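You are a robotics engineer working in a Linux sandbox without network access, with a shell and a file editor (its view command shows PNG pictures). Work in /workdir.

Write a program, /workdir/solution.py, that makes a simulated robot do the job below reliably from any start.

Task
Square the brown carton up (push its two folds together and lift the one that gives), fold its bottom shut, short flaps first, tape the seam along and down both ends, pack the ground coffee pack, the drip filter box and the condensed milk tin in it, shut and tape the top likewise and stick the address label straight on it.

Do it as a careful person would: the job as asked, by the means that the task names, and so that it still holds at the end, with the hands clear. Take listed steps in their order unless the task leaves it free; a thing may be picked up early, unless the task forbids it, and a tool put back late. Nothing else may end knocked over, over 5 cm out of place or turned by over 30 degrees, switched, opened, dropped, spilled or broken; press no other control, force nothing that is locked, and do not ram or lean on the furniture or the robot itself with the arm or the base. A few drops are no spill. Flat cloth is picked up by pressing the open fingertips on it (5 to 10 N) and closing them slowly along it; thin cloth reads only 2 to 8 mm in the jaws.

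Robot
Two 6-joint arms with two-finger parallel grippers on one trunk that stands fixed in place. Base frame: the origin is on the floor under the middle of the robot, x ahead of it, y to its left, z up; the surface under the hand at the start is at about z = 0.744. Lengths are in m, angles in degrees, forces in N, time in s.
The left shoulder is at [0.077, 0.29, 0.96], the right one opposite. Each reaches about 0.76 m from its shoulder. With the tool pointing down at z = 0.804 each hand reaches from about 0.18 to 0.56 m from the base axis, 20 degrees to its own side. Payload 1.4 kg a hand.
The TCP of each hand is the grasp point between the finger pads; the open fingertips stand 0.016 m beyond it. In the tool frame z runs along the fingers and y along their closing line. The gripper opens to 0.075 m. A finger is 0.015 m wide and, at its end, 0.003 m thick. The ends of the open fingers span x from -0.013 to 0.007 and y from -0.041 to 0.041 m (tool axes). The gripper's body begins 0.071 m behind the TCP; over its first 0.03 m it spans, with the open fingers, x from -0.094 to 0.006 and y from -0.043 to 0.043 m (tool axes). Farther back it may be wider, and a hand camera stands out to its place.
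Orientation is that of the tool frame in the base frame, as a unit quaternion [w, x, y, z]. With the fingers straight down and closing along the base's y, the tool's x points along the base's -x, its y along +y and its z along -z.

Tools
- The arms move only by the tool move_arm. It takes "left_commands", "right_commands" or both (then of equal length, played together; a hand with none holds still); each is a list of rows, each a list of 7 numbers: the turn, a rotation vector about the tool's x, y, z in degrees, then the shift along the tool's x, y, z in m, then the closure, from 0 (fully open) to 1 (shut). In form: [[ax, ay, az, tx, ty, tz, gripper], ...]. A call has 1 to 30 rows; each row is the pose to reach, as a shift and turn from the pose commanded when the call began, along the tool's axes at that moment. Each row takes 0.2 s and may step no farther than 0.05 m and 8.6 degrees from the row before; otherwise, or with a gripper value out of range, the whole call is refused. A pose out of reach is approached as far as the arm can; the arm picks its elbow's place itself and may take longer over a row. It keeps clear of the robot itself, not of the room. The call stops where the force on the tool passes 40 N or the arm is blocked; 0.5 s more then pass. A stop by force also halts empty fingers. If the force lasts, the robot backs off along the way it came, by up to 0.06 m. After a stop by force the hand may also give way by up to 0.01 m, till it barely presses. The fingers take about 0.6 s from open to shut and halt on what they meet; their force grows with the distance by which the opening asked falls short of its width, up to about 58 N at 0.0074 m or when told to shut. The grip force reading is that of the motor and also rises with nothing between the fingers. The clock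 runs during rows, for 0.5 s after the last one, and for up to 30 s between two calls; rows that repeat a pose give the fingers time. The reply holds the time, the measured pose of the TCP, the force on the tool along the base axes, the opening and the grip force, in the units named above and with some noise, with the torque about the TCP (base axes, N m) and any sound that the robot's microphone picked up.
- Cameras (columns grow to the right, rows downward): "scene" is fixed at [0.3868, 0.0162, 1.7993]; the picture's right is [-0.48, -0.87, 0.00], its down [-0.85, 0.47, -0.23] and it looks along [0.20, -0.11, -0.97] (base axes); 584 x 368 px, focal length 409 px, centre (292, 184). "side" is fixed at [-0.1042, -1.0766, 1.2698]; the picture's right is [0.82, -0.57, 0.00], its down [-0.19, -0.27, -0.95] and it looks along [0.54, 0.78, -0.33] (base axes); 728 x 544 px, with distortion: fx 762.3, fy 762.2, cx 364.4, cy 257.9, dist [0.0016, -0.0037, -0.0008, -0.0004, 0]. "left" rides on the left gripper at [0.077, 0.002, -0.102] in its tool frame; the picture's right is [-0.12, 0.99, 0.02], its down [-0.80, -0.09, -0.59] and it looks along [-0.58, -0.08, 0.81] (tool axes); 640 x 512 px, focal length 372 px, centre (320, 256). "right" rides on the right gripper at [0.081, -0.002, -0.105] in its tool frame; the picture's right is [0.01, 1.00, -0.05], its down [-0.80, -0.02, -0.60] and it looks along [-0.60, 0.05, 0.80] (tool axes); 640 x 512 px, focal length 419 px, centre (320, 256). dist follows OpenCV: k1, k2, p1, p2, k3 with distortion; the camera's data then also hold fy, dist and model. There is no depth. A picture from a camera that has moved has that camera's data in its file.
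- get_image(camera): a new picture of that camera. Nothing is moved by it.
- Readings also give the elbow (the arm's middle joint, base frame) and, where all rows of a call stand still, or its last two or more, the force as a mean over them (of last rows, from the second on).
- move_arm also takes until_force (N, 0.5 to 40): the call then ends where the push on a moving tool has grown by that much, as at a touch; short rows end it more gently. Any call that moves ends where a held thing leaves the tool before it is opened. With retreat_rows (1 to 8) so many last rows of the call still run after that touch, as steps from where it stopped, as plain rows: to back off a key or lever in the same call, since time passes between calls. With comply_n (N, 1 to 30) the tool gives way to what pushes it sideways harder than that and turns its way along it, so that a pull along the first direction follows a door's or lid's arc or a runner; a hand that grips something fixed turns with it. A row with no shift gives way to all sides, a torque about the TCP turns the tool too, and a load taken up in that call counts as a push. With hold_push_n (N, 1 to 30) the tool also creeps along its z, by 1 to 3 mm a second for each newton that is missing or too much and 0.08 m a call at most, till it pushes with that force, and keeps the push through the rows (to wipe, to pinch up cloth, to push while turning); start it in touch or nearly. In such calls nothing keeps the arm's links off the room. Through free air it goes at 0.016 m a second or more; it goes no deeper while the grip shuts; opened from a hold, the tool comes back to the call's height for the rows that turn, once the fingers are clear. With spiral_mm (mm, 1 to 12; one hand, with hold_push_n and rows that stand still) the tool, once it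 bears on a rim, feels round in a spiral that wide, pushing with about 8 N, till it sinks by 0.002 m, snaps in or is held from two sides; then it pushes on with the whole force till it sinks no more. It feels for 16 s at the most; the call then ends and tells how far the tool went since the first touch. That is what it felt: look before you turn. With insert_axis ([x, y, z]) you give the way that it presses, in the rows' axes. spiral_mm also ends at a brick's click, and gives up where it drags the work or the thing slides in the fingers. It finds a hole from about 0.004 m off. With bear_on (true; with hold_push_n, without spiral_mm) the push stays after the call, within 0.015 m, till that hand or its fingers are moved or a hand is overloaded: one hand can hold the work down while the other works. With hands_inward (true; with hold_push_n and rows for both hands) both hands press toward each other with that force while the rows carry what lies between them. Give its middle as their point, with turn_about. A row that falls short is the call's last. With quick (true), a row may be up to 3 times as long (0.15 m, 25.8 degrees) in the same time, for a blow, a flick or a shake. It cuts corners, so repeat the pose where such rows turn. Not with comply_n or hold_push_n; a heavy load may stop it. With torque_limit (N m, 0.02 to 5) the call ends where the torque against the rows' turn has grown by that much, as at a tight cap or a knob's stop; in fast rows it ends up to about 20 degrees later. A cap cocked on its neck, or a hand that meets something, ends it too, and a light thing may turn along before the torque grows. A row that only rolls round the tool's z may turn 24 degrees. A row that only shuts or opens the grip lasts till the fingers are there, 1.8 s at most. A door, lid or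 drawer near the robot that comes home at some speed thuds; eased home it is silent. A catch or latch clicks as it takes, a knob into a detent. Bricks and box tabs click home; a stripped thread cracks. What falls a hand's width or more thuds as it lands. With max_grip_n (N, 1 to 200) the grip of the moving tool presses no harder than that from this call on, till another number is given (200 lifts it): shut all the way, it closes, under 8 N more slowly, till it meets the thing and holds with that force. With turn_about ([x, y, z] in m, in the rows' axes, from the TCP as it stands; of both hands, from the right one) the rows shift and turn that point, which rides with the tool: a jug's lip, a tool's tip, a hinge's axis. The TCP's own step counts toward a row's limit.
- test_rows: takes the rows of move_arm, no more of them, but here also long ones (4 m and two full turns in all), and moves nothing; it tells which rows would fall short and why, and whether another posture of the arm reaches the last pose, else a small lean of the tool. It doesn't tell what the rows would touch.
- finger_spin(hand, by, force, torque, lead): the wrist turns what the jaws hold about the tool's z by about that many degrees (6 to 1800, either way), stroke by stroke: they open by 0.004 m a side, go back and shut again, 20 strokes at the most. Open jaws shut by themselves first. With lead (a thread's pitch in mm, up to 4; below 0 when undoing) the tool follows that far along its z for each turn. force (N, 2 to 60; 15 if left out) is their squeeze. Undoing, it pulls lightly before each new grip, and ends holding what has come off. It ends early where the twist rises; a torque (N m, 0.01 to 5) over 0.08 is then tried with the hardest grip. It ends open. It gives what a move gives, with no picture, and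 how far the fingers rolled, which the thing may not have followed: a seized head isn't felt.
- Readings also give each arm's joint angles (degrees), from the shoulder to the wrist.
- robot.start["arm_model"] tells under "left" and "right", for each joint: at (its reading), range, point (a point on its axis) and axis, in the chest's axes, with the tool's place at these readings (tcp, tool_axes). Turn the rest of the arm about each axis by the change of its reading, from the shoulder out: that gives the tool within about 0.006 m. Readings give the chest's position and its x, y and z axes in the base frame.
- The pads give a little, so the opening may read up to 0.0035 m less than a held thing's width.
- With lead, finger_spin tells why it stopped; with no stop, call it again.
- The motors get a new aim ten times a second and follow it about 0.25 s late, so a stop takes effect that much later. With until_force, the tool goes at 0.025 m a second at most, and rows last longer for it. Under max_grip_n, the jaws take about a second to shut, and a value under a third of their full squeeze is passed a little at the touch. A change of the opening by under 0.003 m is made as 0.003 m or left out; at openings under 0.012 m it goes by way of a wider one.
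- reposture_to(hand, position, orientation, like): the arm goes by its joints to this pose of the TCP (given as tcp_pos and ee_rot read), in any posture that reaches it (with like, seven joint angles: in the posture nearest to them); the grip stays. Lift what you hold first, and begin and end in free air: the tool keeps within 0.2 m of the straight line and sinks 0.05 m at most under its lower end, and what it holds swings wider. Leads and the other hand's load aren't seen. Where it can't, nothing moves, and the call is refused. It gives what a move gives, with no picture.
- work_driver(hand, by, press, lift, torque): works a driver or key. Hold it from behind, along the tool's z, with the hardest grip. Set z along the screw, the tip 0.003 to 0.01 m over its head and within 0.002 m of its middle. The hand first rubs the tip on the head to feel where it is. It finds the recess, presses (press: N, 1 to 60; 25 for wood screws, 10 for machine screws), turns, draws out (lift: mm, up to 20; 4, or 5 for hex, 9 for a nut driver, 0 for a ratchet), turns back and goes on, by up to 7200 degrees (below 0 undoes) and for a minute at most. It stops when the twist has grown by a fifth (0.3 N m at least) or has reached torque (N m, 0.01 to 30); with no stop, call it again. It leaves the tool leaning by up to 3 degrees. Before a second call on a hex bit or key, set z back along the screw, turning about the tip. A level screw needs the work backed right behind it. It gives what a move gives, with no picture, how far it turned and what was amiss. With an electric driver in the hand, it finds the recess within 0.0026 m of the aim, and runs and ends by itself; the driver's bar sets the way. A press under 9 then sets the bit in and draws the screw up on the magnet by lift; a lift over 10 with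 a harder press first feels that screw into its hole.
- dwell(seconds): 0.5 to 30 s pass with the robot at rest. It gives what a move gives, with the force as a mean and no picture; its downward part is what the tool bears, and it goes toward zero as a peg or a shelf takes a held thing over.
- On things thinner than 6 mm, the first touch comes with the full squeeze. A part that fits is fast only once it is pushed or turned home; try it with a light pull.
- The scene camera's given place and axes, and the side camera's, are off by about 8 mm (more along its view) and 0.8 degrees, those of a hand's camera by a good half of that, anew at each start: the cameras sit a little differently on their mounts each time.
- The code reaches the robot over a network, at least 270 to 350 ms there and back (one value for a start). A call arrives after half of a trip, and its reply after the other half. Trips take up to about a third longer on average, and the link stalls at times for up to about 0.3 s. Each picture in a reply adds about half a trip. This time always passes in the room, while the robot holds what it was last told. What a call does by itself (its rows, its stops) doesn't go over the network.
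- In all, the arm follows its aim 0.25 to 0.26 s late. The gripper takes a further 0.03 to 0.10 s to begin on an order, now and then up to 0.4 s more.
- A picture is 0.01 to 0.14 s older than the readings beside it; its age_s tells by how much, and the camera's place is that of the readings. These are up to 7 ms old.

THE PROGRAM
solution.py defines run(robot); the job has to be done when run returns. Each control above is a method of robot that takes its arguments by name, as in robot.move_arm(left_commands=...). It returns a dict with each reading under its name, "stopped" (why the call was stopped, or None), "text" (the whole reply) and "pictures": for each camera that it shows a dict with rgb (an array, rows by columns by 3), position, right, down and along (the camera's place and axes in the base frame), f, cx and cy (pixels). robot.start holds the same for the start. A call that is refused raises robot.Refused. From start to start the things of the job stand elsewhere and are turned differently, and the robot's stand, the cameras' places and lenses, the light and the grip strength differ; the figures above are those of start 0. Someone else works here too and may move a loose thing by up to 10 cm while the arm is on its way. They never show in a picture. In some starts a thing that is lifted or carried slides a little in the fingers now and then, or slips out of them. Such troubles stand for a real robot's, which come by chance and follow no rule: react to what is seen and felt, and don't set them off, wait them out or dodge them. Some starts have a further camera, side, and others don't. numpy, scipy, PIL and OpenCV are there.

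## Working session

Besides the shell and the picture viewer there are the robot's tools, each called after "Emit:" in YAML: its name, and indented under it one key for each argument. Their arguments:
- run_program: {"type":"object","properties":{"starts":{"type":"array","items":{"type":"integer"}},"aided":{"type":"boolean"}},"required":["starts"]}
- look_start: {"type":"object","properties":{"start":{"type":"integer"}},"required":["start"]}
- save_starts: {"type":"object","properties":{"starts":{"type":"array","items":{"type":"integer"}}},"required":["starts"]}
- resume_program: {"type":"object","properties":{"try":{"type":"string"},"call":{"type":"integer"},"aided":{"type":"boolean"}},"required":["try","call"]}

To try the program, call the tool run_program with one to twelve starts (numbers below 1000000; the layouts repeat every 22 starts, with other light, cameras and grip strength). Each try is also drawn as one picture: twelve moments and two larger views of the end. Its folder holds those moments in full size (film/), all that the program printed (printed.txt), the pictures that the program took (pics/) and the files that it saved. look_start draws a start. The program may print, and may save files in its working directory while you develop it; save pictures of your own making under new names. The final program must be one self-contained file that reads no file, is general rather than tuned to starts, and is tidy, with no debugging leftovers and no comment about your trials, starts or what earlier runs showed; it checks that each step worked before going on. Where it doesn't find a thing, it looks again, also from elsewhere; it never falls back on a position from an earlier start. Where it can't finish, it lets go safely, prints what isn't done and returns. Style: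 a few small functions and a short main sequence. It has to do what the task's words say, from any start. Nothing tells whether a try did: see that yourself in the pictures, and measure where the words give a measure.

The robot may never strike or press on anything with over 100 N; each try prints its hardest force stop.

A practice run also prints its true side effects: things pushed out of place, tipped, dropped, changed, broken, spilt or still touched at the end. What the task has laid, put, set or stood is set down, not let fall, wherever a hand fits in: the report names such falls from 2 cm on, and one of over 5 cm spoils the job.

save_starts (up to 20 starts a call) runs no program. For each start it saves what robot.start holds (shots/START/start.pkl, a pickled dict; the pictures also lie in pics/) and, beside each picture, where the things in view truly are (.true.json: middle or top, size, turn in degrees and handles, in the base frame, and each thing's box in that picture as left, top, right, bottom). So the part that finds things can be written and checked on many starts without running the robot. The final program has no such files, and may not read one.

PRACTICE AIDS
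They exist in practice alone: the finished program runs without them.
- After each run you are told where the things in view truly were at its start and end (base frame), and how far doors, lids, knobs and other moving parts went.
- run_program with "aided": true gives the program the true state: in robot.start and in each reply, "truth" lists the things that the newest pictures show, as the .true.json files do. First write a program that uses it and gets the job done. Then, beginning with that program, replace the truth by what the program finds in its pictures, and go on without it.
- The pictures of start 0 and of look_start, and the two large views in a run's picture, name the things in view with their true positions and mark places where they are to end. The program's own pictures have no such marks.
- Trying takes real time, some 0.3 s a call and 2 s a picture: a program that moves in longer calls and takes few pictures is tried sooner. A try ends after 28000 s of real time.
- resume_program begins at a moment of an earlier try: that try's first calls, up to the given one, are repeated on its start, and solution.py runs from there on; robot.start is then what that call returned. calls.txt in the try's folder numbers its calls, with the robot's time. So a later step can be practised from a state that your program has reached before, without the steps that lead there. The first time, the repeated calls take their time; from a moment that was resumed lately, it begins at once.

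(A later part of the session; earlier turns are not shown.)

```bash
cd /workdir; cat src/f_cell.py src/g_seeing.py
```

```text
# ---------------------------------------------------------------- the workplace

MAP_STEP = 0.006
PARK = {"left": np.array([2, -35, 100, 80, 90, 0.0]), "right": np.array([-20, -35, 100, 80, 90, 0.0])}


class Cell:
    """The robot and what it knows of its workplace."""

    def __init__(self, robot):
        self.robot = robot
        self.arms = self.left, self.right = Arm(robot, "left"), Arm(robot, "right")
        self.left.pair = self.right.pair = self.arms
        self.scene_error = np.zeros(6)
        self.table = 0.74
        self.carton = None
        self.tones = {}  # by camera
        self.things = {}  # what stands on the table, by name
        self.fixtures = [TRUNK]  # what the arms themselves have to keep clear of
        self.edge = self.free = None  # the table's front edge, and the distance to what else lies on it
        self.stations = {}  # where the carton and the gun are to be, by step
        self.slant = {"front": 0, "back": 0}  # how far the long flaps lean in when let go

    @property
    def idle(self):
        return [arm for arm in self.arms if not arm.busy]

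    def park(self, *arms):
        move({arm: arm.swing(PARK[arm.side]) for arm in arms or self.arms})
        for arm in arms or self.arms:
            arm.resync()

    def look(self, arm=None):
        """A picture from an arm's camera, or else from the scene camera, with the arms masked."""
        if arm:
            picture = arm.look()
            solids = arm_solids(arm)[:3] + arm_solids(self.left if arm is self.right else self.right)
        else:
            picture = Picture(self.robot.get_image(camera="scene")["pictures"]["scene"])
            picture.pose = picture.told.nudged(self.scene_error)
            solids = arm_solids(self.left) + arm_solids(self.right)
        picture.hidden = picture.cover([*solids, TRUNK.pose(box_corners(*np.outer(TRUNK.half, (-1, 1))))], 3)
        picture.shades -= self.tones.get(arm, 0)
        return picture

    def survey(self, point):
        """Pictures of a place from the scene camera and from the idle hands, drawn back."""
        move({arm: [*arm.swing(arm.facing(point)), OPEN] for arm in self.idle})
        return [self.look(arm) for arm in (None, *self.idle)]

    def room(self, points):
        """How far points are from the loose things that are no part of the job."""
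        cells = np.moveaxis((points - ground_grid(0, 1)[0, 0])[..., :2] / MAP_STEP, -1, 0)
        return ndimage.map_coordinates(self.free, cells, order=1)

    def inboard(self, points):
        """How far points are inside the table's front edge."""
        return self.edge.inverse()(points)[..., 0]

    def obstacles(self, *but):
        return self.fixtures + [thing for name, thing in self.things.items() if name not in but]


def calibrate(cell):
    """Finds the flat carton and, with it as a target, the errors of the arms and cameras."""
    cell.park()
    scene = cell.look()
    carton = find_flat(scene, cell.table)
    scene_matches = match_flat(scene, carton, (6, 4, 3), (15, 1))
    views, tips = {}, {}
    for arm in cell.arms:
        pictures = []
        for q in [arm.facing(carton.p), *viewpoints(arm, carton, 9), arm.facing(carton.p + 0.2 * arm.sign * -Y)]:
            with suppress(Stopped):
                arm.go(*arm.swing(q), OPEN, OPEN)
            pictures.append(cell.look(arm))
        cell.park(arm)
        tips[arm] = find_fingertips(arm, pictures)
        for picture in pictures:
            picture.hidden = cv2.dilate(picture.hidden, np.ones((31, 31)))
        matched = [(picture, match_flat(picture, carton, (70, 45, 25, 12, 6, 4, 3), (20, 4))) for picture in pictures]
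        views[arm] = [view for view in matched if len(view[1][0]) > 45]
        if len(views[arm]) < 4:
            raise Failed("the hand cameras did not make out the carton")
    cell.carton, cell.scene_error = fit_errors(cell.arms, views, tips, (scene, scene_matches), carton)
    cell.table = cell.carton.p[2]
    cell.tones = {arm: tone_of([picture for picture, _ in views[arm]], cell.carton) for arm in cell.arms}
    cell.tones[None] = tone_of([scene], cell.carton)
    cell.things["carton"] = FLAT.at(cell.carton)


def front_edge(pictures, middle):
    """The line, as a pose with x inward, along which the dark floor gives way to the lighter, bluer table."""
    tabletops = [np.where((np.abs(picture.shades[..., 0]) > 0.25) | (picture.hidden > 0), np.nan,
                          picture.shades[..., 2].clip(-0.6, 0.2) - 2 * picture.shades[..., 0]) for picture in pictures]
    grid, best = np.mgrid[-0.36:-0.05:0.005, -0.6:0.6:0.01, 0:1].T[0], (-np.inf,)
    for yaw in range(-60, 61):
        frame = level(*middle, yaw)
        views = np.concatenate([picture.sample(top, frame(grid)) for picture, top in zip(pictures, tabletops)])
        steps = np.nansum((views[:, 4:] - views[:, :-4]).clip(-0.3, 0.3), 0)
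        best = max(best, (steps.max(), yaw, grid[0, steps.argmax() + 3, 0]))
    return level(*middle, best[1]) @ Pose(best[2] * X)


def map_table(cell):
    """Finds the table's front edge, the standing leaflet and the loose things that have to be kept clear of."""
    grid = ground_grid(cell.table, MAP_STEP)
    pictures = cell.survey(np.array([0.35, -0.6, cell.table])) + cell.survey(np.array([0.45, 0.13, cell.table]))[1:]
    views = [picture.sample(np.where(picture.hidden[..., None], np.nan, picture.shades), grid) for picture in pictures]
    warm, lime, _ = np.where(np.isnan(views[0]), views[2], views[0]).transpose(2, 0, 1)
    coloured = (grid[..., 1] < -0.4) & ((warm > 0.6) & (lime > 0.12) | (warm < -0.22))
    cell.free = ndimage.distance_transform_edt(~ndimage.binary_opening(coloured, np.ones((4, 4)))) * MAP_STEP
    cell.edge = front_edge(pictures, cell.carton(FLAT_MIDDLE * X))
    leaflet, _, quality = match(pictures, leaflet_shape, [[cell.edge @ place for place in places((0.3, 0.55, 0.05), (-0.4, 0.4, 0.05), 0, (0, 1))]])
    SEEN("leaflet", leaflet @ Pose(0.0965 * X), (), quality)
    if quality > 0.2:
        cell.fixtures.append(LEAFLET.at(leaflet))


# ---------------------------------------------------------------- finding things

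# Lowest and highest shades: warmth against the table's, greenness and lightness against the card's.
COLOURS = {"card": ((0.3, -0.09, -1.6), (1.2, 0.11, 0.8)),
           "yellow": ((0.5, 0.09, -1.2), (9, 9, 9)),
           "brown": ((0.17, -0.25, -9), (1.2, -0.03, 9)),
           "red": ((0.45, -9, -9), (9, -0.24, 9)),
           "blue": ((-9, -9, -1.3), (-0.17, 9, 0)),
           "metal": ((0.07, -0.12, -1.0), (0.36, 0.06, 9)),
           "dark": ((-0.4, -9, -9), (0.25, 9, -0.4)),
           "paper": ((0.04, -0.15, 0.13), (0.4, 0.1, 9)),
           "white": ((-0.1, -0.15, 0.2), (0.33, 0.08, 9))}
SOFTNESS = np.float32([0.1, 0.03, 0.12])


def likeness(picture, colour):
    """From 1 on this colour to -1 on grey; about 0 on other colours and behind the arms."""
    if colour == "tin":
        return np.maximum(likeness(picture, "blue"), likeness(picture, "metal"))
    low, high = np.float32(COLOURS[colour])
    like = (np.minimum(picture.shades - low, high - picture.shades) / SOFTNESS).min(2)
    like = np.clip(like, np.where(picture.shades[..., 0] > 0.35, -0.25, -1), 1)
    if colour == "card":
        like = np.maximum(like, 1.5 * ndimage.binary_fill_holes(ndimage.binary_closing(like > 0, iterations=3)) - 1)
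    return cv2.morphologyEx(np.float32(like), cv2.MORPH_CLOSE, np.ones((3, 3))) * (1 - picture.hidden)


def running_sum(image):
    return np.pad(image, 1).cumsum(1)


def sum_within(sums, pixels):
    """Sum of an image, given by its running sums, over the convex hull of these pixels."""
    a = cv2.convexHull(np.float32(pixels))[:, 0]
    b = np.roll(a, 1, 0)
    top, bottom = np.clip([a[:, 1].min(), a[:, 1].max()], -1, len(sums))
    rows = top + (bottom - top) * np.arange(0.5, 60)[:, None] / 60
    share = (rows - a[:, 1]) / (b[:, 1] - a[:, 1] + 1e-6)
    columns = a[:, 0] + share * (b[:, 0] - a[:, 0])
    beside = 1e9 * (np.abs(share - 0.5) > 0.5) * (1 + np.abs(columns))
    ends = np.c_[(columns + beside).min(1), (columns - beside).max(1)]
    values = ndimage.map_coordinates(sums, [rows.repeat(2, 1) + 1, np.clip(ends + 0.5, 0, 9999)], order=1, mode="nearest")
    return (values[:, 1] - values[:, 0]).mean() * (bottom - top)


def match(pictures, shape, guesses, form=(), leeway=()):
    """Slides a shape over the table, from the best of each group of guesses, till it covers most of its colours.

    `shape(*form)` lists convex parts as (colour, corners, weight). Returns pose, form and quality (1 at best).
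    """
    sums = [{colour: running_sum(likeness(picture, colour)) for colour, _, _ in shape(*form)} for picture in pictures]

    def area(pose, form, sums=sums):
        parts = [(colour, pose(corners), weight) for colour, corners, weight in shape(*form)]
        return sum(weight * sum_within(table[colour], picture.project(corners))
                   * ((corners.mean(0) - picture.pose.p) @ picture.pose.R[:, 2] / picture.f) ** 2
                   for picture, table in zip(pictures, sums) for colour, corners, weight in parts)

    def refine(guess):
        def varied(x):
            return Pose(guess.p + np.r_[x[:2], 0] / 100, turn(6 * x[2] * Z) @ guess.R), form + x[3:] * leeway

        x = np.zeros(3 + len(form))
        for step in (1.5, -0.4):
            fit = minimize(lambda x: sum(x[3:] ** 2 + (x[3:] / 2) ** 8) - 1e4 * area(*varied(x)), x, method="Nelder-Mead", options=dict(
                initial_simplex=np.r_[[x], x + step * np.eye(len(x))], xatol=0.03, fatol=0.05))
            x = fit.x
        return fit.fun, *varied(x)

    starts = [max(group, key=lambda guess: area(guess, form)) for group in guesses]
    _, pose, form = min(map(refine, starts), key=lambda entry: entry[0])
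    seen = [dict.fromkeys(sums[0], running_sum(1.0 - picture.hidden)) for picture in pictures]
    return pose, form, area(pose, form) / (area(pose, form, seen) + 5e-4)


def spots(pictures, colour, z, mark, allowed, yaws):
    """Level poses at height z that have their point `mark` where most of a colour shows."""
    grid = ground_grid(z + mark[2], MAP_STEP)
    votes = sum(np.nan_to_num(picture.sample(likeness(picture, colour).clip(0), grid)) for picture in pictures)
    votes = np.where(allowed(grid), ndimage.gaussian_filter(votes, 0.017 / MAP_STEP), -9)
    peaks = (votes == ndimage.maximum_filter(votes, 9)) & (votes >= min(votes.max(), 0.4 * votes.max()))
    return [[level(*place, yaw) @ Pose(-mark) for yaw in yaws] for place in grid[peaks][np.argsort(-votes[peaks])[:4]]]


HUB = np.array([-0.105, 0.059, 0.027])
RING = np.array([turn(angle * Z) @ X for angle in range(0, 360, 20)])


def goods_shape(colour):
    """Shape of a box of one colour, or of the blue tin, standing on its frame's origin."""
    def box(length, width, height):
        return [(colour, box_corners((-0.5, 0.5), (-0.5, 0.5), (0, 1)) * [length, width, height], 1)]

    def tin(length, _, height):
        lid = RING * length / 2 + height * Z
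        return [("tin", np.r_[lid, lid * [1, 1, 0]], 1), (colour, np.r_[lid, lid * [1, 1, 0.25]], 0.5), (colour, lid, -0.5)]

    return tin if colour == "blue" else box


def gun_shape():
    """The tape gun's frame lies in its roller: x from the handle to the nose, y to the side of the roll."""
    return [("red", RING * 0.036 + HUB, 1),
            ("red", box_corners((-0.294, -0.175), (0.021, 0.043), (-0.015, 0.015)), 1)]


def label_shape():
    """The white label on its dark feeder."""
    label = box_corners((-0.038, 0.038), (-0.057, 0.057), (0,))
    return [("white", label, 1), ("dark", label, -0.4),
            ("dark", np.r_[label, box_corners((-0.052, 0.052), (-0.03, 0.08), (-0.07, -0.005))], 0.4)]


def leaflet_shape():
    """The leaning sheet, and the bare table before it."""
    return [("paper", np.array([(x, y, z) for x, z in ((0, 0), end) for y in (-0.21, 0.21)]), weight)
            for end, weight in (((0.134, 0.265), 1), ((-0.06, 0), -1))]


def flat_shape(_=0.0):
    return [("card", box_corners((-0.109, 0.26), (-0.125, 0.125), (0.003, 0.011)), 1)]


def carton_shape(depth, front=0, back=0):
    """Shape, by its skew, of the carton that reaches `depth` under its opening and whose long flaps lean in."""
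    rims = [(side * (0.077 - FLAP * np.sin(np.radians(angle))), FLAP * np.cos(np.radians(angle)))
            for side, angle in ((-1, front), (1, back))]
    corners = np.r_[box_corners((-0.112, 0.112), (-0.077, 0.077), (-depth, 0.002)), [(x, *rim) for x in (-0.11, 0.11) for rim in rims]]
    play = 4 if depth == LONG and not back else 1.2
    return lambda skew=0.0: [("card", (corners + 0.075 * Y) @ [X, turn(-play * (1.5 + skew) * Z) @ Y, Z] - 0.075 * Y, 1)]


def on_table(cell, points):
    """Whether points lie over the table, and neither at nor behind the leaflet."""
    before = points[..., None, :] - np.arange(0, 0.3, 0.05)[:, None] * cell.edge.R[:, 0]
    return (cell.inboard(points) > 0) & (clearance(before, cell.fixtures, each=True).min(-1) > 0.03)


def seek(cell, name, place, finder):
    """Surveys a place, and then from other postures, till the finder makes the thing out."""
    for shift in ((0, 0, 0), (0.1, 0.15, 0), (-0.1, -0.15, 0), (0, 0.3, 0), (0, -0.3, 0)):
        found = finder(cell.survey(np.add(place, shift)))
        if found:
            return found
    raise Failed(f"the {name} was not found")


def find_goods(cell, name):
    """Finds one of the goods on the table and notes it down."""
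    colour, size = GOODS[name].colour, GOODS[name].size
    others = cell.obstacles(*GOODS)

    def allowed(grid):
        return ((np.hypot(grid[..., 0] - 0.42, grid[..., 1]) < 0.5) & (cell.room(grid) > 0.02) & on_table(cell, grid)
                & (clearance(grid - 0.025 * Z, others, each=True) > 0.012))

    def finder(pictures):
        guesses = spots(pictures, colour, cell.table, 0.03 * Z, allowed, range(0, 180, 20))
        pose, form, quality = match(pictures, goods_shape(colour), guesses, size, 0.008)
        SEEN(name, pose, form, quality)
        return quality > 0.25 and Thing(pose + form[2] / 2 * Z, form[[0, 0, 2]] if colour == "blue" else form, colour == "blue")

    place = cell.things[name].pose.p if name in cell.things else (0.45, 0.13, cell.table)
    cell.things[name] = seek(cell, name, place, finder)
    return cell.things[name]


def find_gun(cell):
    def finder(pictures):
        guesses = spots(pictures, "red", cell.table + 0.029, HUB, lambda grid: grid[..., 1] < 0.1, range(0, 360, 10))
        pose, _, quality = match(pictures, gun_shape, guesses)
        SEEN("red tape gun", pose @ Pose((-0.141, 0.05, 0)), (), quality)
        return quality > 0.45 and pose

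    gun = seek(cell, "tape gun", cell.things["gun"].pose.p if "gun" in cell.things else (0.42, -0.48, cell.table), finder)
    cell.things["gun"] = GUN.at(gun)
    return gun


def find_label(cell):
    """The label on its feeder; its y axis points away from the free end."""
    def finder(pictures):
        guesses = spots(pictures, "white", cell.table + 0.075, 0 * Z,
                        lambda grid: on_table(cell, grid) & (grid[..., 1] < 0.4), range(-170, 0, 20))
        pose, _, quality = match(pictures, label_shape, guesses)
        SEEN("address label", pose, (), quality)
        return quality > 0.45 and pose

    label = seek(cell, "label", cell.things["feeder"].pose.p if "feeder" in cell.things else (0.6, 0.1, cell.table), finder)
    cell.things["feeder"] = FEEDER.at(label)
    return label


def find_carton(cell, shape, *guesses):
    """Looks for the carton in one shape, where it was or else near the guesses; notes its pose if it is there."""
    guesses = [[Pose(guess.p + shift, turn(yaw * Z) @ guess.R) for yaw in (-20, 0, 20)
                for shift in box_corners((-0.07, 0, 0.07), (-0.07, 0, 0.07), (0,))] for guess in guesses or [cell.carton]]
    pose, skew, quality = match(cell.survey(cell.carton.p), shape, guesses, (0.0,), 1.0)
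    SEEN("carton", pose, skew, quality)
    if quality > 0.68:
        corners = shape()[0][1]
        cell.carton, cell.things["carton"] = pose, Thing(pose @ Pose((corners.min(0) + corners.max(0)) / 2), np.ptp(corners, axis=0))
    return quality > 0.68


def locate_carton(cell, shape, *guesses):
    expect(find_carton(cell, shape, *guesses), "the carton does not look as it should")


def expect_unmoved(cell, shape):
    """Checks that the scene camera still shows the carton where it was found."""
    pose, _, quality = match([cell.look()], shape, [[cell.carton]])
    CLOSE(cell.carton, pose, quality)
    expect(pose.distance(cell.carton)[0] < 0.022, "the carton has been moved")
```

```bash
cd /workdir; cat src/h_handling.py src/i_erect.py
```

```text
# ---------------------------------------------------------------- picking and placing

HOVER = Pose(-0.045 * Z)


def best_of(candidates, *merits):
    """The candidate whose lowest merit is highest, and that merit; cheap merits come first."""
    best, highest = None, -np.inf
    for lowest, candidate in sorted(((merits[0](entry), entry) for entry in candidates), key=lambda pair: -pair[0]):
        for merit in merits[1:]:
            if lowest > highest:
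                lowest = min(lowest, merit(candidate))
        if lowest > highest:
            best, highest = candidate, lowest
    return best, highest


def places(xs, ys, z, yaws):
    return [level(x, y, z, yaw) for x in np.arange(*xs) for y in np.arange(*ys) for yaw in range(*yaws)]


def reach_merit(cell, arm, *poses):
    """Above 0 where the arm can take these poses, clear of the trunk and the leaflet; 1 with room to spare."""
    reach = arm.margin(*poses) / 12 - 0.2
    if reach < 0:
        return reach
    return min(reach, clearance(np.concatenate([arm_beads(arm, pose) for pose in poses]), cell.fixtures) / 0.02 - 1.6, 1)


def grip_merit(cell, arm, pose, obstacles):
    """Above 0 where the open hand can come down to this pose; 1 where it has room and reach to spare."""
    reach = reach_merit(cell, arm, pose, pose @ HOVER)
    return reach if reach < 0 else min(reach, clearance(pose(HAND_POINTS), obstacles) / 0.015 - 0.2)


def pick(cell, arm, shape, pose, grip, force):
    """Takes hold of a thing after a last look from close by; returns the thing's pose."""
    arm.fly(arm.eased(pose @ grip + 0.2 * Z), OPEN, arm.eased(pose @ grip @ HOVER + 0.06 * Z))
    shift = arm.settle(pose @ grip @ HOVER)
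    seen, _, quality = match([cell.look(arm)], shape, [[pose]])
    CLOSE(pose, seen, quality)
    expect(quality > 0.3 and (seen @ grip).distance(pose @ grip)[0] < 0.02, "it has been moved")
    if seen.distance(pose)[1] > 10:
        seen = pose + ((seen @ grip).p - (pose @ grip).p)
    arm.go(seen @ grip @ Pose(-0.04 * Z) + shift, seen @ grip + shift, speed=0.05)
    arm.go(SHUT, SHUT, max_grip_n=force)
    expect(0.012 < arm.gap < 0.07, "the grip missed")
    arm.origin = arm.aim
    return seen


def let_go(arm):
    arm.origin, arm.load = None, Arm.load
    arm.go(arm.aim, OPEN, OPEN, arm.eased(arm.aim @ HOVER), arm.eased(arm.aim @ HOVER + 0.12 * Z))


def lift(arm, rise):
    arm.go(*[arm.eased(arm.aim + share * rise * Z) for share in (0.2, 0.6, 1)], speed=0.1)


def set_down(arm, pose, over):
    """Carries what the arm holds to a tool pose, passing that high over it."""
    lift(arm, max(pose.p[2] + over - arm.aim.p[2], 0))
    arm.fly(arm.eased(pose + over * Z), speed=0.13)
    arm.go(arm.eased(pose + 0.025 * Z), speed=0.1)
    arm.go(pose, speed=0.04)
    let_go(arm)


def retreat(cell):
    """Has the idle hands put back what they hold and rise clear."""
    for arm in cell.idle[::-1] * 2:
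        with suppress(Stopped):
            if arm.origin:
                set_down(arm, arm.origin, 0.21)
            elif arm.aim.p[2] < cell.table + 0.26:
                let_go(arm)


def insist(step, cell, *args, tries=7):
    """Repeats a step till it tells that it is done, drawing back whenever it is stopped."""
    reason = "it did not work"
    for _ in range(tries):
        try:
            if done := step(cell, *args):
                return done
        except Stopped as stop:
            reason = stop
            NOTE("STOPPED", step.__name__, stop)
            retreat(cell)
    raise Failed(reason)


def top_grips(thing, leans, offsets=(0,)):
    """Ways to hold a thing by its top, in its own frame, for each lean along and across the jaws."""
    spins = [spin for spin in range(0, 360, 30 if thing.is_round else 90)
             if thing.is_round or thing.half[1 - spin % 180 // 90] < max(0.033, thing.half[:2].min() + 0.002)]
    return [Pose(turn(spin * Z) @ [off, 0, thing.half[2] - 0.007], turn(spin * Z) @ turn(across * X) @ turn(along * Y) @ DOWN)
            for off in offsets for spin in spins for along, across in leans]


def pick_goods(cell, arm, name, grip):
    thing = cell.things[name]
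    parts = [(colour, corners - thing.half * Z, weight)
             for colour, corners, weight in goods_shape(GOODS[name].colour)(*2 * thing.half)]
    pick(cell, arm, lambda: parts, thing.pose, grip, GOODS[name].grip)


def plan_shift(cell, name, wish):
    """An arm, its grip and a free place of high `wish` to which it can bring one of the goods."""
    thing, obstacles = cell.things[name], cell.obstacles(name)
    foot = thing.pose.inverse()(thing.foot())

    def merit(place):
        points = place(foot)
        room = min(cell.inboard(points).min() / 0.035 - 0.2, cell.room(points).min() / 0.03 - 1,
                   clearance(points, obstacles) / 0.02 - 0.5)
        return min(room, wish(place)) if room > 0 else room

    free = places((0.26, 0.7, 0.025), (-0.3, 0.3, 0.025), thing.pose.p[2], (0, 180, 20))
    free = sorted(((merit(place), place) for place in free), key=lambda pair: -pair[0])[:60]
    free += [(merit, place @ level(0, 0, 0, 180)) for merit, place in free]
    leans = [(along, across) for along in (0, 12, -12, 24, -24, 36, -36) for across in (0, 8, -8, 16, -16)]
    best = (0, None, None, None)
    for arm in cell.arms:
        for grip in top_grips(thing, leans, (0, 0.025, -0.025) if thing.half.max() > 0.045 else (0,)):
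            upright = grip.R[2, 2] ** 2 * (1 - 2 * abs(grip.R[2, 1])) * (1 - 15 * np.hypot(*grip.p[:2]))
            first = grip_merit(cell, arm, thing.pose @ grip, obstacles)
            for merit, place in free:
                if min(first, merit) * upright > best[0]:
                    merit = min(first, merit, grip_merit(cell, arm, place @ grip, obstacles)) * upright
                    best = max(best, (merit, arm, grip, place), key=lambda entry: entry[0])
    return best[1:]


def shift_goods(cell, name, wish):
    """Tries to move one of the goods to a place of high `wish`; tells whether there was a way to."""
    arm, grip, place = plan_shift(cell, name, wish)
    if arm:
        pick_goods(cell, arm, name, grip)
        set_down(arm, place @ grip, 0.1)
    return bool(arm)


def gun_grip(way, lean=22):
    """The hand on the gun's handle, its camera toward the nose (1) or away from it (-1)."""
    return Pose((-0.2, 0.032, -0.004), axes(turn(-lean * Y) @ -Z, way * X))


GUN_GRIPS = [gun_grip(way, lean) for lean in (22, 10, 34) for way in (1, -1)]


def carrying_grip(cell, gun, goal):
    """The grip that serves best at two poses of the gun, and its merit."""
    return best_of(GUN_GRIPS, lambda grip: min(grip_merit(cell, cell.right, pose @ grip, cell.obstacles("gun")) for pose in (gun, goal)))


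def take_gun(cell, gun, grip):
    """Grips the gun with the right hand; returns the hand's pose in the gun's frame."""
    arm = cell.right
    held = pick(cell, arm, gun_shape, gun, grip, 200).inverse() @ arm.pose
    held.p[1] = grip.p[1]
    arm.load = (5.6, held.inverse()([-0.1, 0.05, 0]))
    return held


def bring_gun(cell, station):
    """Lays the gun at one of its stations; returns its pose once it is seen to lie there."""
    gun, goal = find_gun(cell), cell.stations[station]
    metres, degrees = GUN.at(gun).pose.distance(GUN.at(goal).pose)
    if metres < 0.022 and degrees < 10:
        return gun
    set_down(cell.right, goal @ take_gun(cell, gun, carrying_grip(cell, gun, goal)[0]), 0.06)
    return None


def plan_gun_rest(cell, gun, zones):
    """A place out of the zones, if possible its own, at which the gun can be taken for taping."""
    foot, middle = GUN.foot(), GUN.at(gun).pose
    foot = foot[(foot[:, 0] > -0.17) | (np.abs(foot[:, 1] - 0.032) < 0.02)]

    def room(place):
        points = place(foot)
        metres, degrees = middle.distance(GUN.at(place).pose)
        return min(cell.inboard(points).min() / 0.03, cell.room(points).min() / 0.03 - 0.3,
                   clearance(points, zones + cell.fixtures) / 0.04, 1 if place is gun else 0.8 - metres - degrees / 900)

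    rests = places((0, 0.62, 0.025), (-0.8, -0.38, 0.025), gun.p[2], (-180, 180, 10))
    return best_of([gun] + [place @ GUN.pose.inverse() for place in rests], room,
                   lambda place: grip_merit(cell, cell.right, place @ GUN_GRIPS[0], cell.fixtures + zones),
                   lambda place: carrying_grip(cell, gun, place)[1])


# ---------------------------------------------------------------- erecting and turning the carton
# The erected carton's frame lies in the middle of the opening that is worked on: x to the right along the seam.

POINT = np.array([-0.003, 0, TIP])
LYING = Pose((0, -0.0505, 0.077), turn(90 * X))  # the carton on a long wall, mouth to the robot
# Where both arms reach best for each step: x, y and yaw.
STATIONS = {"fold bottom": (0.44, -0.19, -72), "tape bottom": (0.43, -0.21, -49), "tip": (0.44, -0.15, -88),
            "pack": (0.41, -0.27, -62), "fold top": (0.45, -0.27, -72), "tape top": (0.43, -0.25, -52)}
SQUARING_HANDS = Thing(Pose((0.075, 0.02, 0.04)), (0.56, 0.12, 0.08))
FOOTPRINT = Thing(Pose(0.09 * Z), (0.224, 0.154, 0.18))


def plan_stations(cell):
    """The carton's foot for each step, drawn back a little where the feeder or the leaflet stands near."""
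    for name, (x, y, yaw) in STATIONS.items():
        for back in np.arange(0, 0.041, 0.005):
            cell.stations[name] = level(x, y, cell.table, yaw) - back * cell.edge.R[:, 0]
            foot = FOOTPRINT.at(cell.stations[name]).foot()
            if clearance(foot, [cell.things["feeder"], *cell.fixtures]) > (0.055 if name == "tip" else 0.025):
                break
    return [FOOTPRINT.at(cell.stations[name]) for name in STATIONS] + [FOOTPRINT.at(cell.stations["tip"] + 0.04 * X)]


def prop(flat):
    """The left fingertips on the table against the fold that stays down."""
    return flat @ placing(POINT, np.array([-0.123, 0, 0.002]), axes(0.5 * X - Z, -Y))


def lever(flat, angle, out=0.0):
    """The right fingertips on the fold that lifts, with its wall raised by an angle."""
    return flat @ placing(POINT, [0.114 + out, 0, 0.0037] + turn(-angle * Y) @ X * 0.15, axes(-0.5 * X - Z, -Y))


def raising(cell, lying, goal, depth):
    """The left hand's poses as it stands the lying carton up by its upper flap, and their reach."""
    def way(slant, along):
        for share in np.linspace(0, 1, 11):
            box = lying.toward(goal, share)
            box += (cell.table - box(box_corners((0,), (-0.077, 0.077), (-depth, FLAP)))[:, 2].min() + min(share, 0.2) / 10) * Z
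            yield box @ HINGE["back"] @ Pose((along, 0, 0.051), turn(18 * (1 - share) * X) @ axes((-slant, 0, -1), X))

    return best_of([list(way(*hold)) for hold in ((0.78, 0.01), (1.15, 0.02), (1.5, 0.03), (0.5, 0.01))],
                   lambda poses: reach_merit(cell, cell.left, poses[0] @ Pose(-0.06 * Z), *poses[::2]))


def squaring_zones(cell, flat):
    """What the flat carton sweeps on its way to this pose, as it is squared there and as it is stood up."""
    lying, upright = Thing(Pose((-0.02, 0, 0.07)), (0.3, 0.254, 0.14)), cell.stations["fold bottom"]
    return ([Thing(cell.carton.toward(flat, share) @ FLAT.pose, 1.8 * FLAT.half) for share in (0.33, 0.67)]
            + [FLAT.at(flat), SQUARING_HANDS.at(flat), lying.at(flat), FOOTPRINT.at(flat.toward(upright, 0.5))])


def plan_squaring(cell):
    """A pose for the flat carton that both hands reach and that has few things in its way."""
    feet, upright = {name: thing.foot() for name, thing in cell.things.items()}, cell.stations["fold bottom"] + LONG * Z
    outline = FLAT.foot()

    def handy(flat):
        return 1 - 5 * np.linalg.norm(flat.p[:2] - [0.41, -0.1]) - abs(heading(flat.R[:, 0]) + 88) / 80

    def room(flat):
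        return min(handy(flat), cell.inboard(flat([[-0.14, 0, 0], [-0.11, -0.05, 0], [0.29, 0, 0]])).min() / 0.03,
                   clearance(flat(outline), cell.fixtures) / 0.015)

    def unhindered(flat):
        zones = squaring_zones(cell, flat)
        in_the_way = sum(clearance(feet[name], zones) < 0.008 for name in GOODS)
        return min(handy(flat) / (1 + in_the_way), *(clearance(feet[name], zones) / 0.02 for name in ("feeder", "gun")))

    return best_of(places((0.33, 0.5, 0.02), (-0.24, 0.03, 0.02), cell.table, (-120, -60, 8)), room,
                   lambda flat: reach_merit(cell, cell.left, prop(flat)),
                   lambda flat: reach_merit(cell, cell.right, lever(flat, 0, 0.02), lever(flat, 90, -0.02), lever(flat, 135, -0.03)),
                   unhindered, lambda flat: raising(cell, flat @ Pose(-0.04 * X) @ LYING, upright, LONG)[1])


def drag_flat(cell, goal):
    """Slides the flat carton under the fingertips of both hands; tells whether it lies at the goal."""
    locate_carton(cell, flat_shape)
    start, spots = cell.carton, {cell.left: np.array([-0.08, 0, 0.011]), cell.right: np.array([0.18, 0, 0.014])}
    metres, degrees = start.distance(goal)
    if metres < 0.016 and degrees < 5:
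        return True

    def touch(arm, flat, lift=0.0, press=0, pull=0):
        point, way = flat(spots[arm] + lift * Z), goal(spots[arm]) - start(spots[arm])
        leant = arm.eased(Pose(point, turn(heading(point - arm.shoulder) * Z) @ turn(-24 * Y) @ DOWN))
        return arm.pressing(placing(POINT, point, leant.R), pull * way / max(np.linalg.norm(way), 0.03) - press * Z)

    fly({arm: [touch(arm, start, 0.14), SHUT, touch(arm, start, 0.03)] for arm in cell.arms})
    expect_unmoved(cell, flat_shape)
    move({arm: [touch(arm, start), touch(arm, start, 0, 8)] for arm in cell.arms}, speed=0.04)
    move({arm: [touch(arm, start.toward(goal, share), 0, 8, 4) for share in np.linspace(0, 1, 6)] for arm in cell.arms},
         speed=0.06, spin=20)
    cell.carton = start.toward(goal, 0.85)
    move({arm: [touch(arm, goal, 0.02), touch(arm, goal, 0.15)] for arm in cell.arms})
    return False


def square_up(cell, heights):
    """Pushes the folds together and lifts the one that gives; tells whether the carton lies open."""
    (left, right), flat = cell.arms, cell.carton
    if find_carton(cell, carton_shape(LONG), flat @ Pose(-0.025 * X) @ LYING):
        return True
    locate_carton(cell, flat_shape)
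    flat, along = cell.carton, cell.carton.R[:, 0]
    stop, beside = prop(flat), lever(flat, 0, 0.014) - 0.002 * Z
    fly({left: [left.eased(stop + 0.13 * Z), SHUT, stop + 0.03 * Z], right: [right.eased(beside + 0.13 * Z), SHUT, beside + 0.03 * Z]})
    expect_unmoved(cell, flat_shape)
    move({left: [stop, left.pressing(stop, -12 * Z)], right: [beside, right.pressing(beside, -5 * Z)]}, speed=0.03)
    stop, push = left.pose, lever(flat, 0, -0.02)
    push.p[2] = right.pose.p[2] + next(heights)
    right.go(push + 0.034 * along + 0.002 * Z, push + 0.03 * along, push, speed=0.02)
    move({left: [left.pressing(stop, 12 * along - 10 * Z)], right: [right.pressing(push, -20 * along)]}, speed=0.03)
    SNAP('q')
    if span(cell) > 0.345:
        raise_walls(cell, flat + ((right.pose(POINT) - flat.p) @ along - 0.258) * along, stop)
    else:
        move({left: [stop], right: [push + 0.03 * along + 0.01 * Z]}, speed=0.06)
    move({arm: [arm.eased(arm.aim + 0.12 * Z)] for arm in cell.arms if arm.aim.p[2] < 1})
    return False


def span(cell):
    return np.linalg.norm(cell.right.pose(POINT) - cell.left.pose(POINT))


def raise_walls(cell, flat, stop):
    """Lifts the fold and, if the carton opens, bends the walls so far that they spring back to square."""
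    left, right = cell.arms

    def arc(*steps):
        move({left: [left.pressing(stop, force / 2 * flat.R[:, 0] - 10 * Z) for _, force in steps],
              right: [right.pressing(lever(flat, angle), force * unit(flat(-0.11 * X) - lever(flat, angle)(POINT)))
                      for angle, force in steps]}, speed=0.05)

    arc((12, 24), (25, 18), (40, 7))
    NOTE("span", span(cell))
    if span(cell) > 0.365:
        arc((20, 7), (0, 7), (0, -4))
        return
    arc((55, 2), (70, 0), (85, 0))
    right.go(right.pressing(lever(flat, 88), -6 * Z), speed=0.03)
    left.go(stop, stop + 0.03 * Z - 0.005 * flat.R[:, 0], left.eased(stop + 0.2 * Z - 0.07 * flat.R[:, 0]))
    cell.park(left)
    right.go(*[right.pressing(lever(flat, angle), -4 * Z) for angle in (95, 105, 115, 125, 135, *[143] * 8)], speed=0.05)
    SNAP('r')
    right.go(*[right.pressing(lever(flat, angle), -Z) for angle in (135, 125, 115, 105, 95, 90)],
             lever(flat, 90) + 0.04 * Z, speed=0.05)


def pinch(arm, pose, force):
    arm.go(pose, SHUT, SHUT, speed=0.08, max_grip_n=force)
    expect(0.0008 < arm.gap < 0.012, "the fingers missed the flap")


def stand_up(cell, station, depth):
    """Stands the lying carton up at a station, mouth upward; tells whether it stands."""
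    left, goal, shape = cell.left, cell.stations[station] + depth * Z, carton_shape(depth)
    locate_carton(cell, shape, cell.carton, goal)
    if cell.carton.R[2, 2] > 0.9:
        return True
    (first, *way), merit = raising(cell, cell.carton, goal, depth)
    NOTE("raising", merit)
    left.fly(first @ Pose(-0.06 * Z) + 0.06 * Z, OPEN, first @ Pose(-0.06 * Z))
    expect_unmoved(cell, shape)
    pinch(left, first, 40)
    left.go(*way, speed=0.1, spin=25)
    left.go(way[-1] - 0.02 * Z, speed=0.04)
    left.go(0.3, 0.3, left.aim @ Pose(-0.08 * Z))
    return False


def clasp(cell, foot, *steps):
    """Both hands' poses at the carton's end walls for steps of (y, z, distance off the wall, force)."""
    tilts = {cell.left: axes((0.4, -0.7, -0.6), -Z), cell.right: axes((0.15, 0.85, -0.5), -Z)}
    return {arm: [arm.pressing(placing(POINT, foot((arm.sign * (0.1158 + off), y, z)), tilts[arm]), -force * arm.sign * foot.R[:, 0])
                  for y, z, off, force in steps] for arm in cell.arms}


def slide(cell, goal, y, z, shape):
    """Takes the standing carton between the fingertips and slides its foot to a goal."""
    foot = level(*cell.carton.p[:2], cell.table, heading(cell.carton.R[:, 0]))
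    fly({arm: [arm.eased(poses[0]), SHUT, poses[1]] for arm, poses in clasp(cell, foot, (y, z + 0.09, 0.05, 0), (y, z, 0.03, 0)).items()})
    expect_unmoved(cell, shape)
    move(clasp(cell, foot, (y, z, 0, 0), (y, z, 0, 9)), speed=0.05)
    ways = [clasp(cell, foot.toward(goal, share), (y, z + 0.006 * share, 0, 9)) for share in np.linspace(0, 1, 6)]
    move({arm: [way[arm][0] for way in ways] for arm in cell.arms}, speed=0.06)
    cell.carton = goal @ foot.inverse() @ cell.carton


def tip_over(cell):
    """Lays the carton, which stands on its open flaps, down with its mouth to the robot; tells whether it lies."""
    foot, shape = cell.stations["tip"], carton_shape(SHORT)
    inverted = level(*cell.carton.p[:2], cell.table + FLAP, heading(cell.carton.R[:, 0])) @ Pose(R=turn(180 * X))
    locate_carton(cell, shape, inverted, foot @ Pose(0.024 * Y) @ LYING)
    if cell.carton.R[2, 2] > -0.9:
        return True
    slide(cell, foot, -0.045, 0.127, shape)
    SNAP('t')
    move(clasp(cell, foot, (-0.02, 0.17, 0, 9), (-0.01, 0.192, 0, 9), (0.02, 0.15, 0, 9), (0.045, 0.122, 0, 9)), speed=0.04)
    SNAP('u')
    move(clasp(cell, foot, (0.045, 0.122, 0, 0), (0.045, 0.125, 0.03, 0), (0, 0.22, 0.05, 0)), speed=0.09)
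    return False
```

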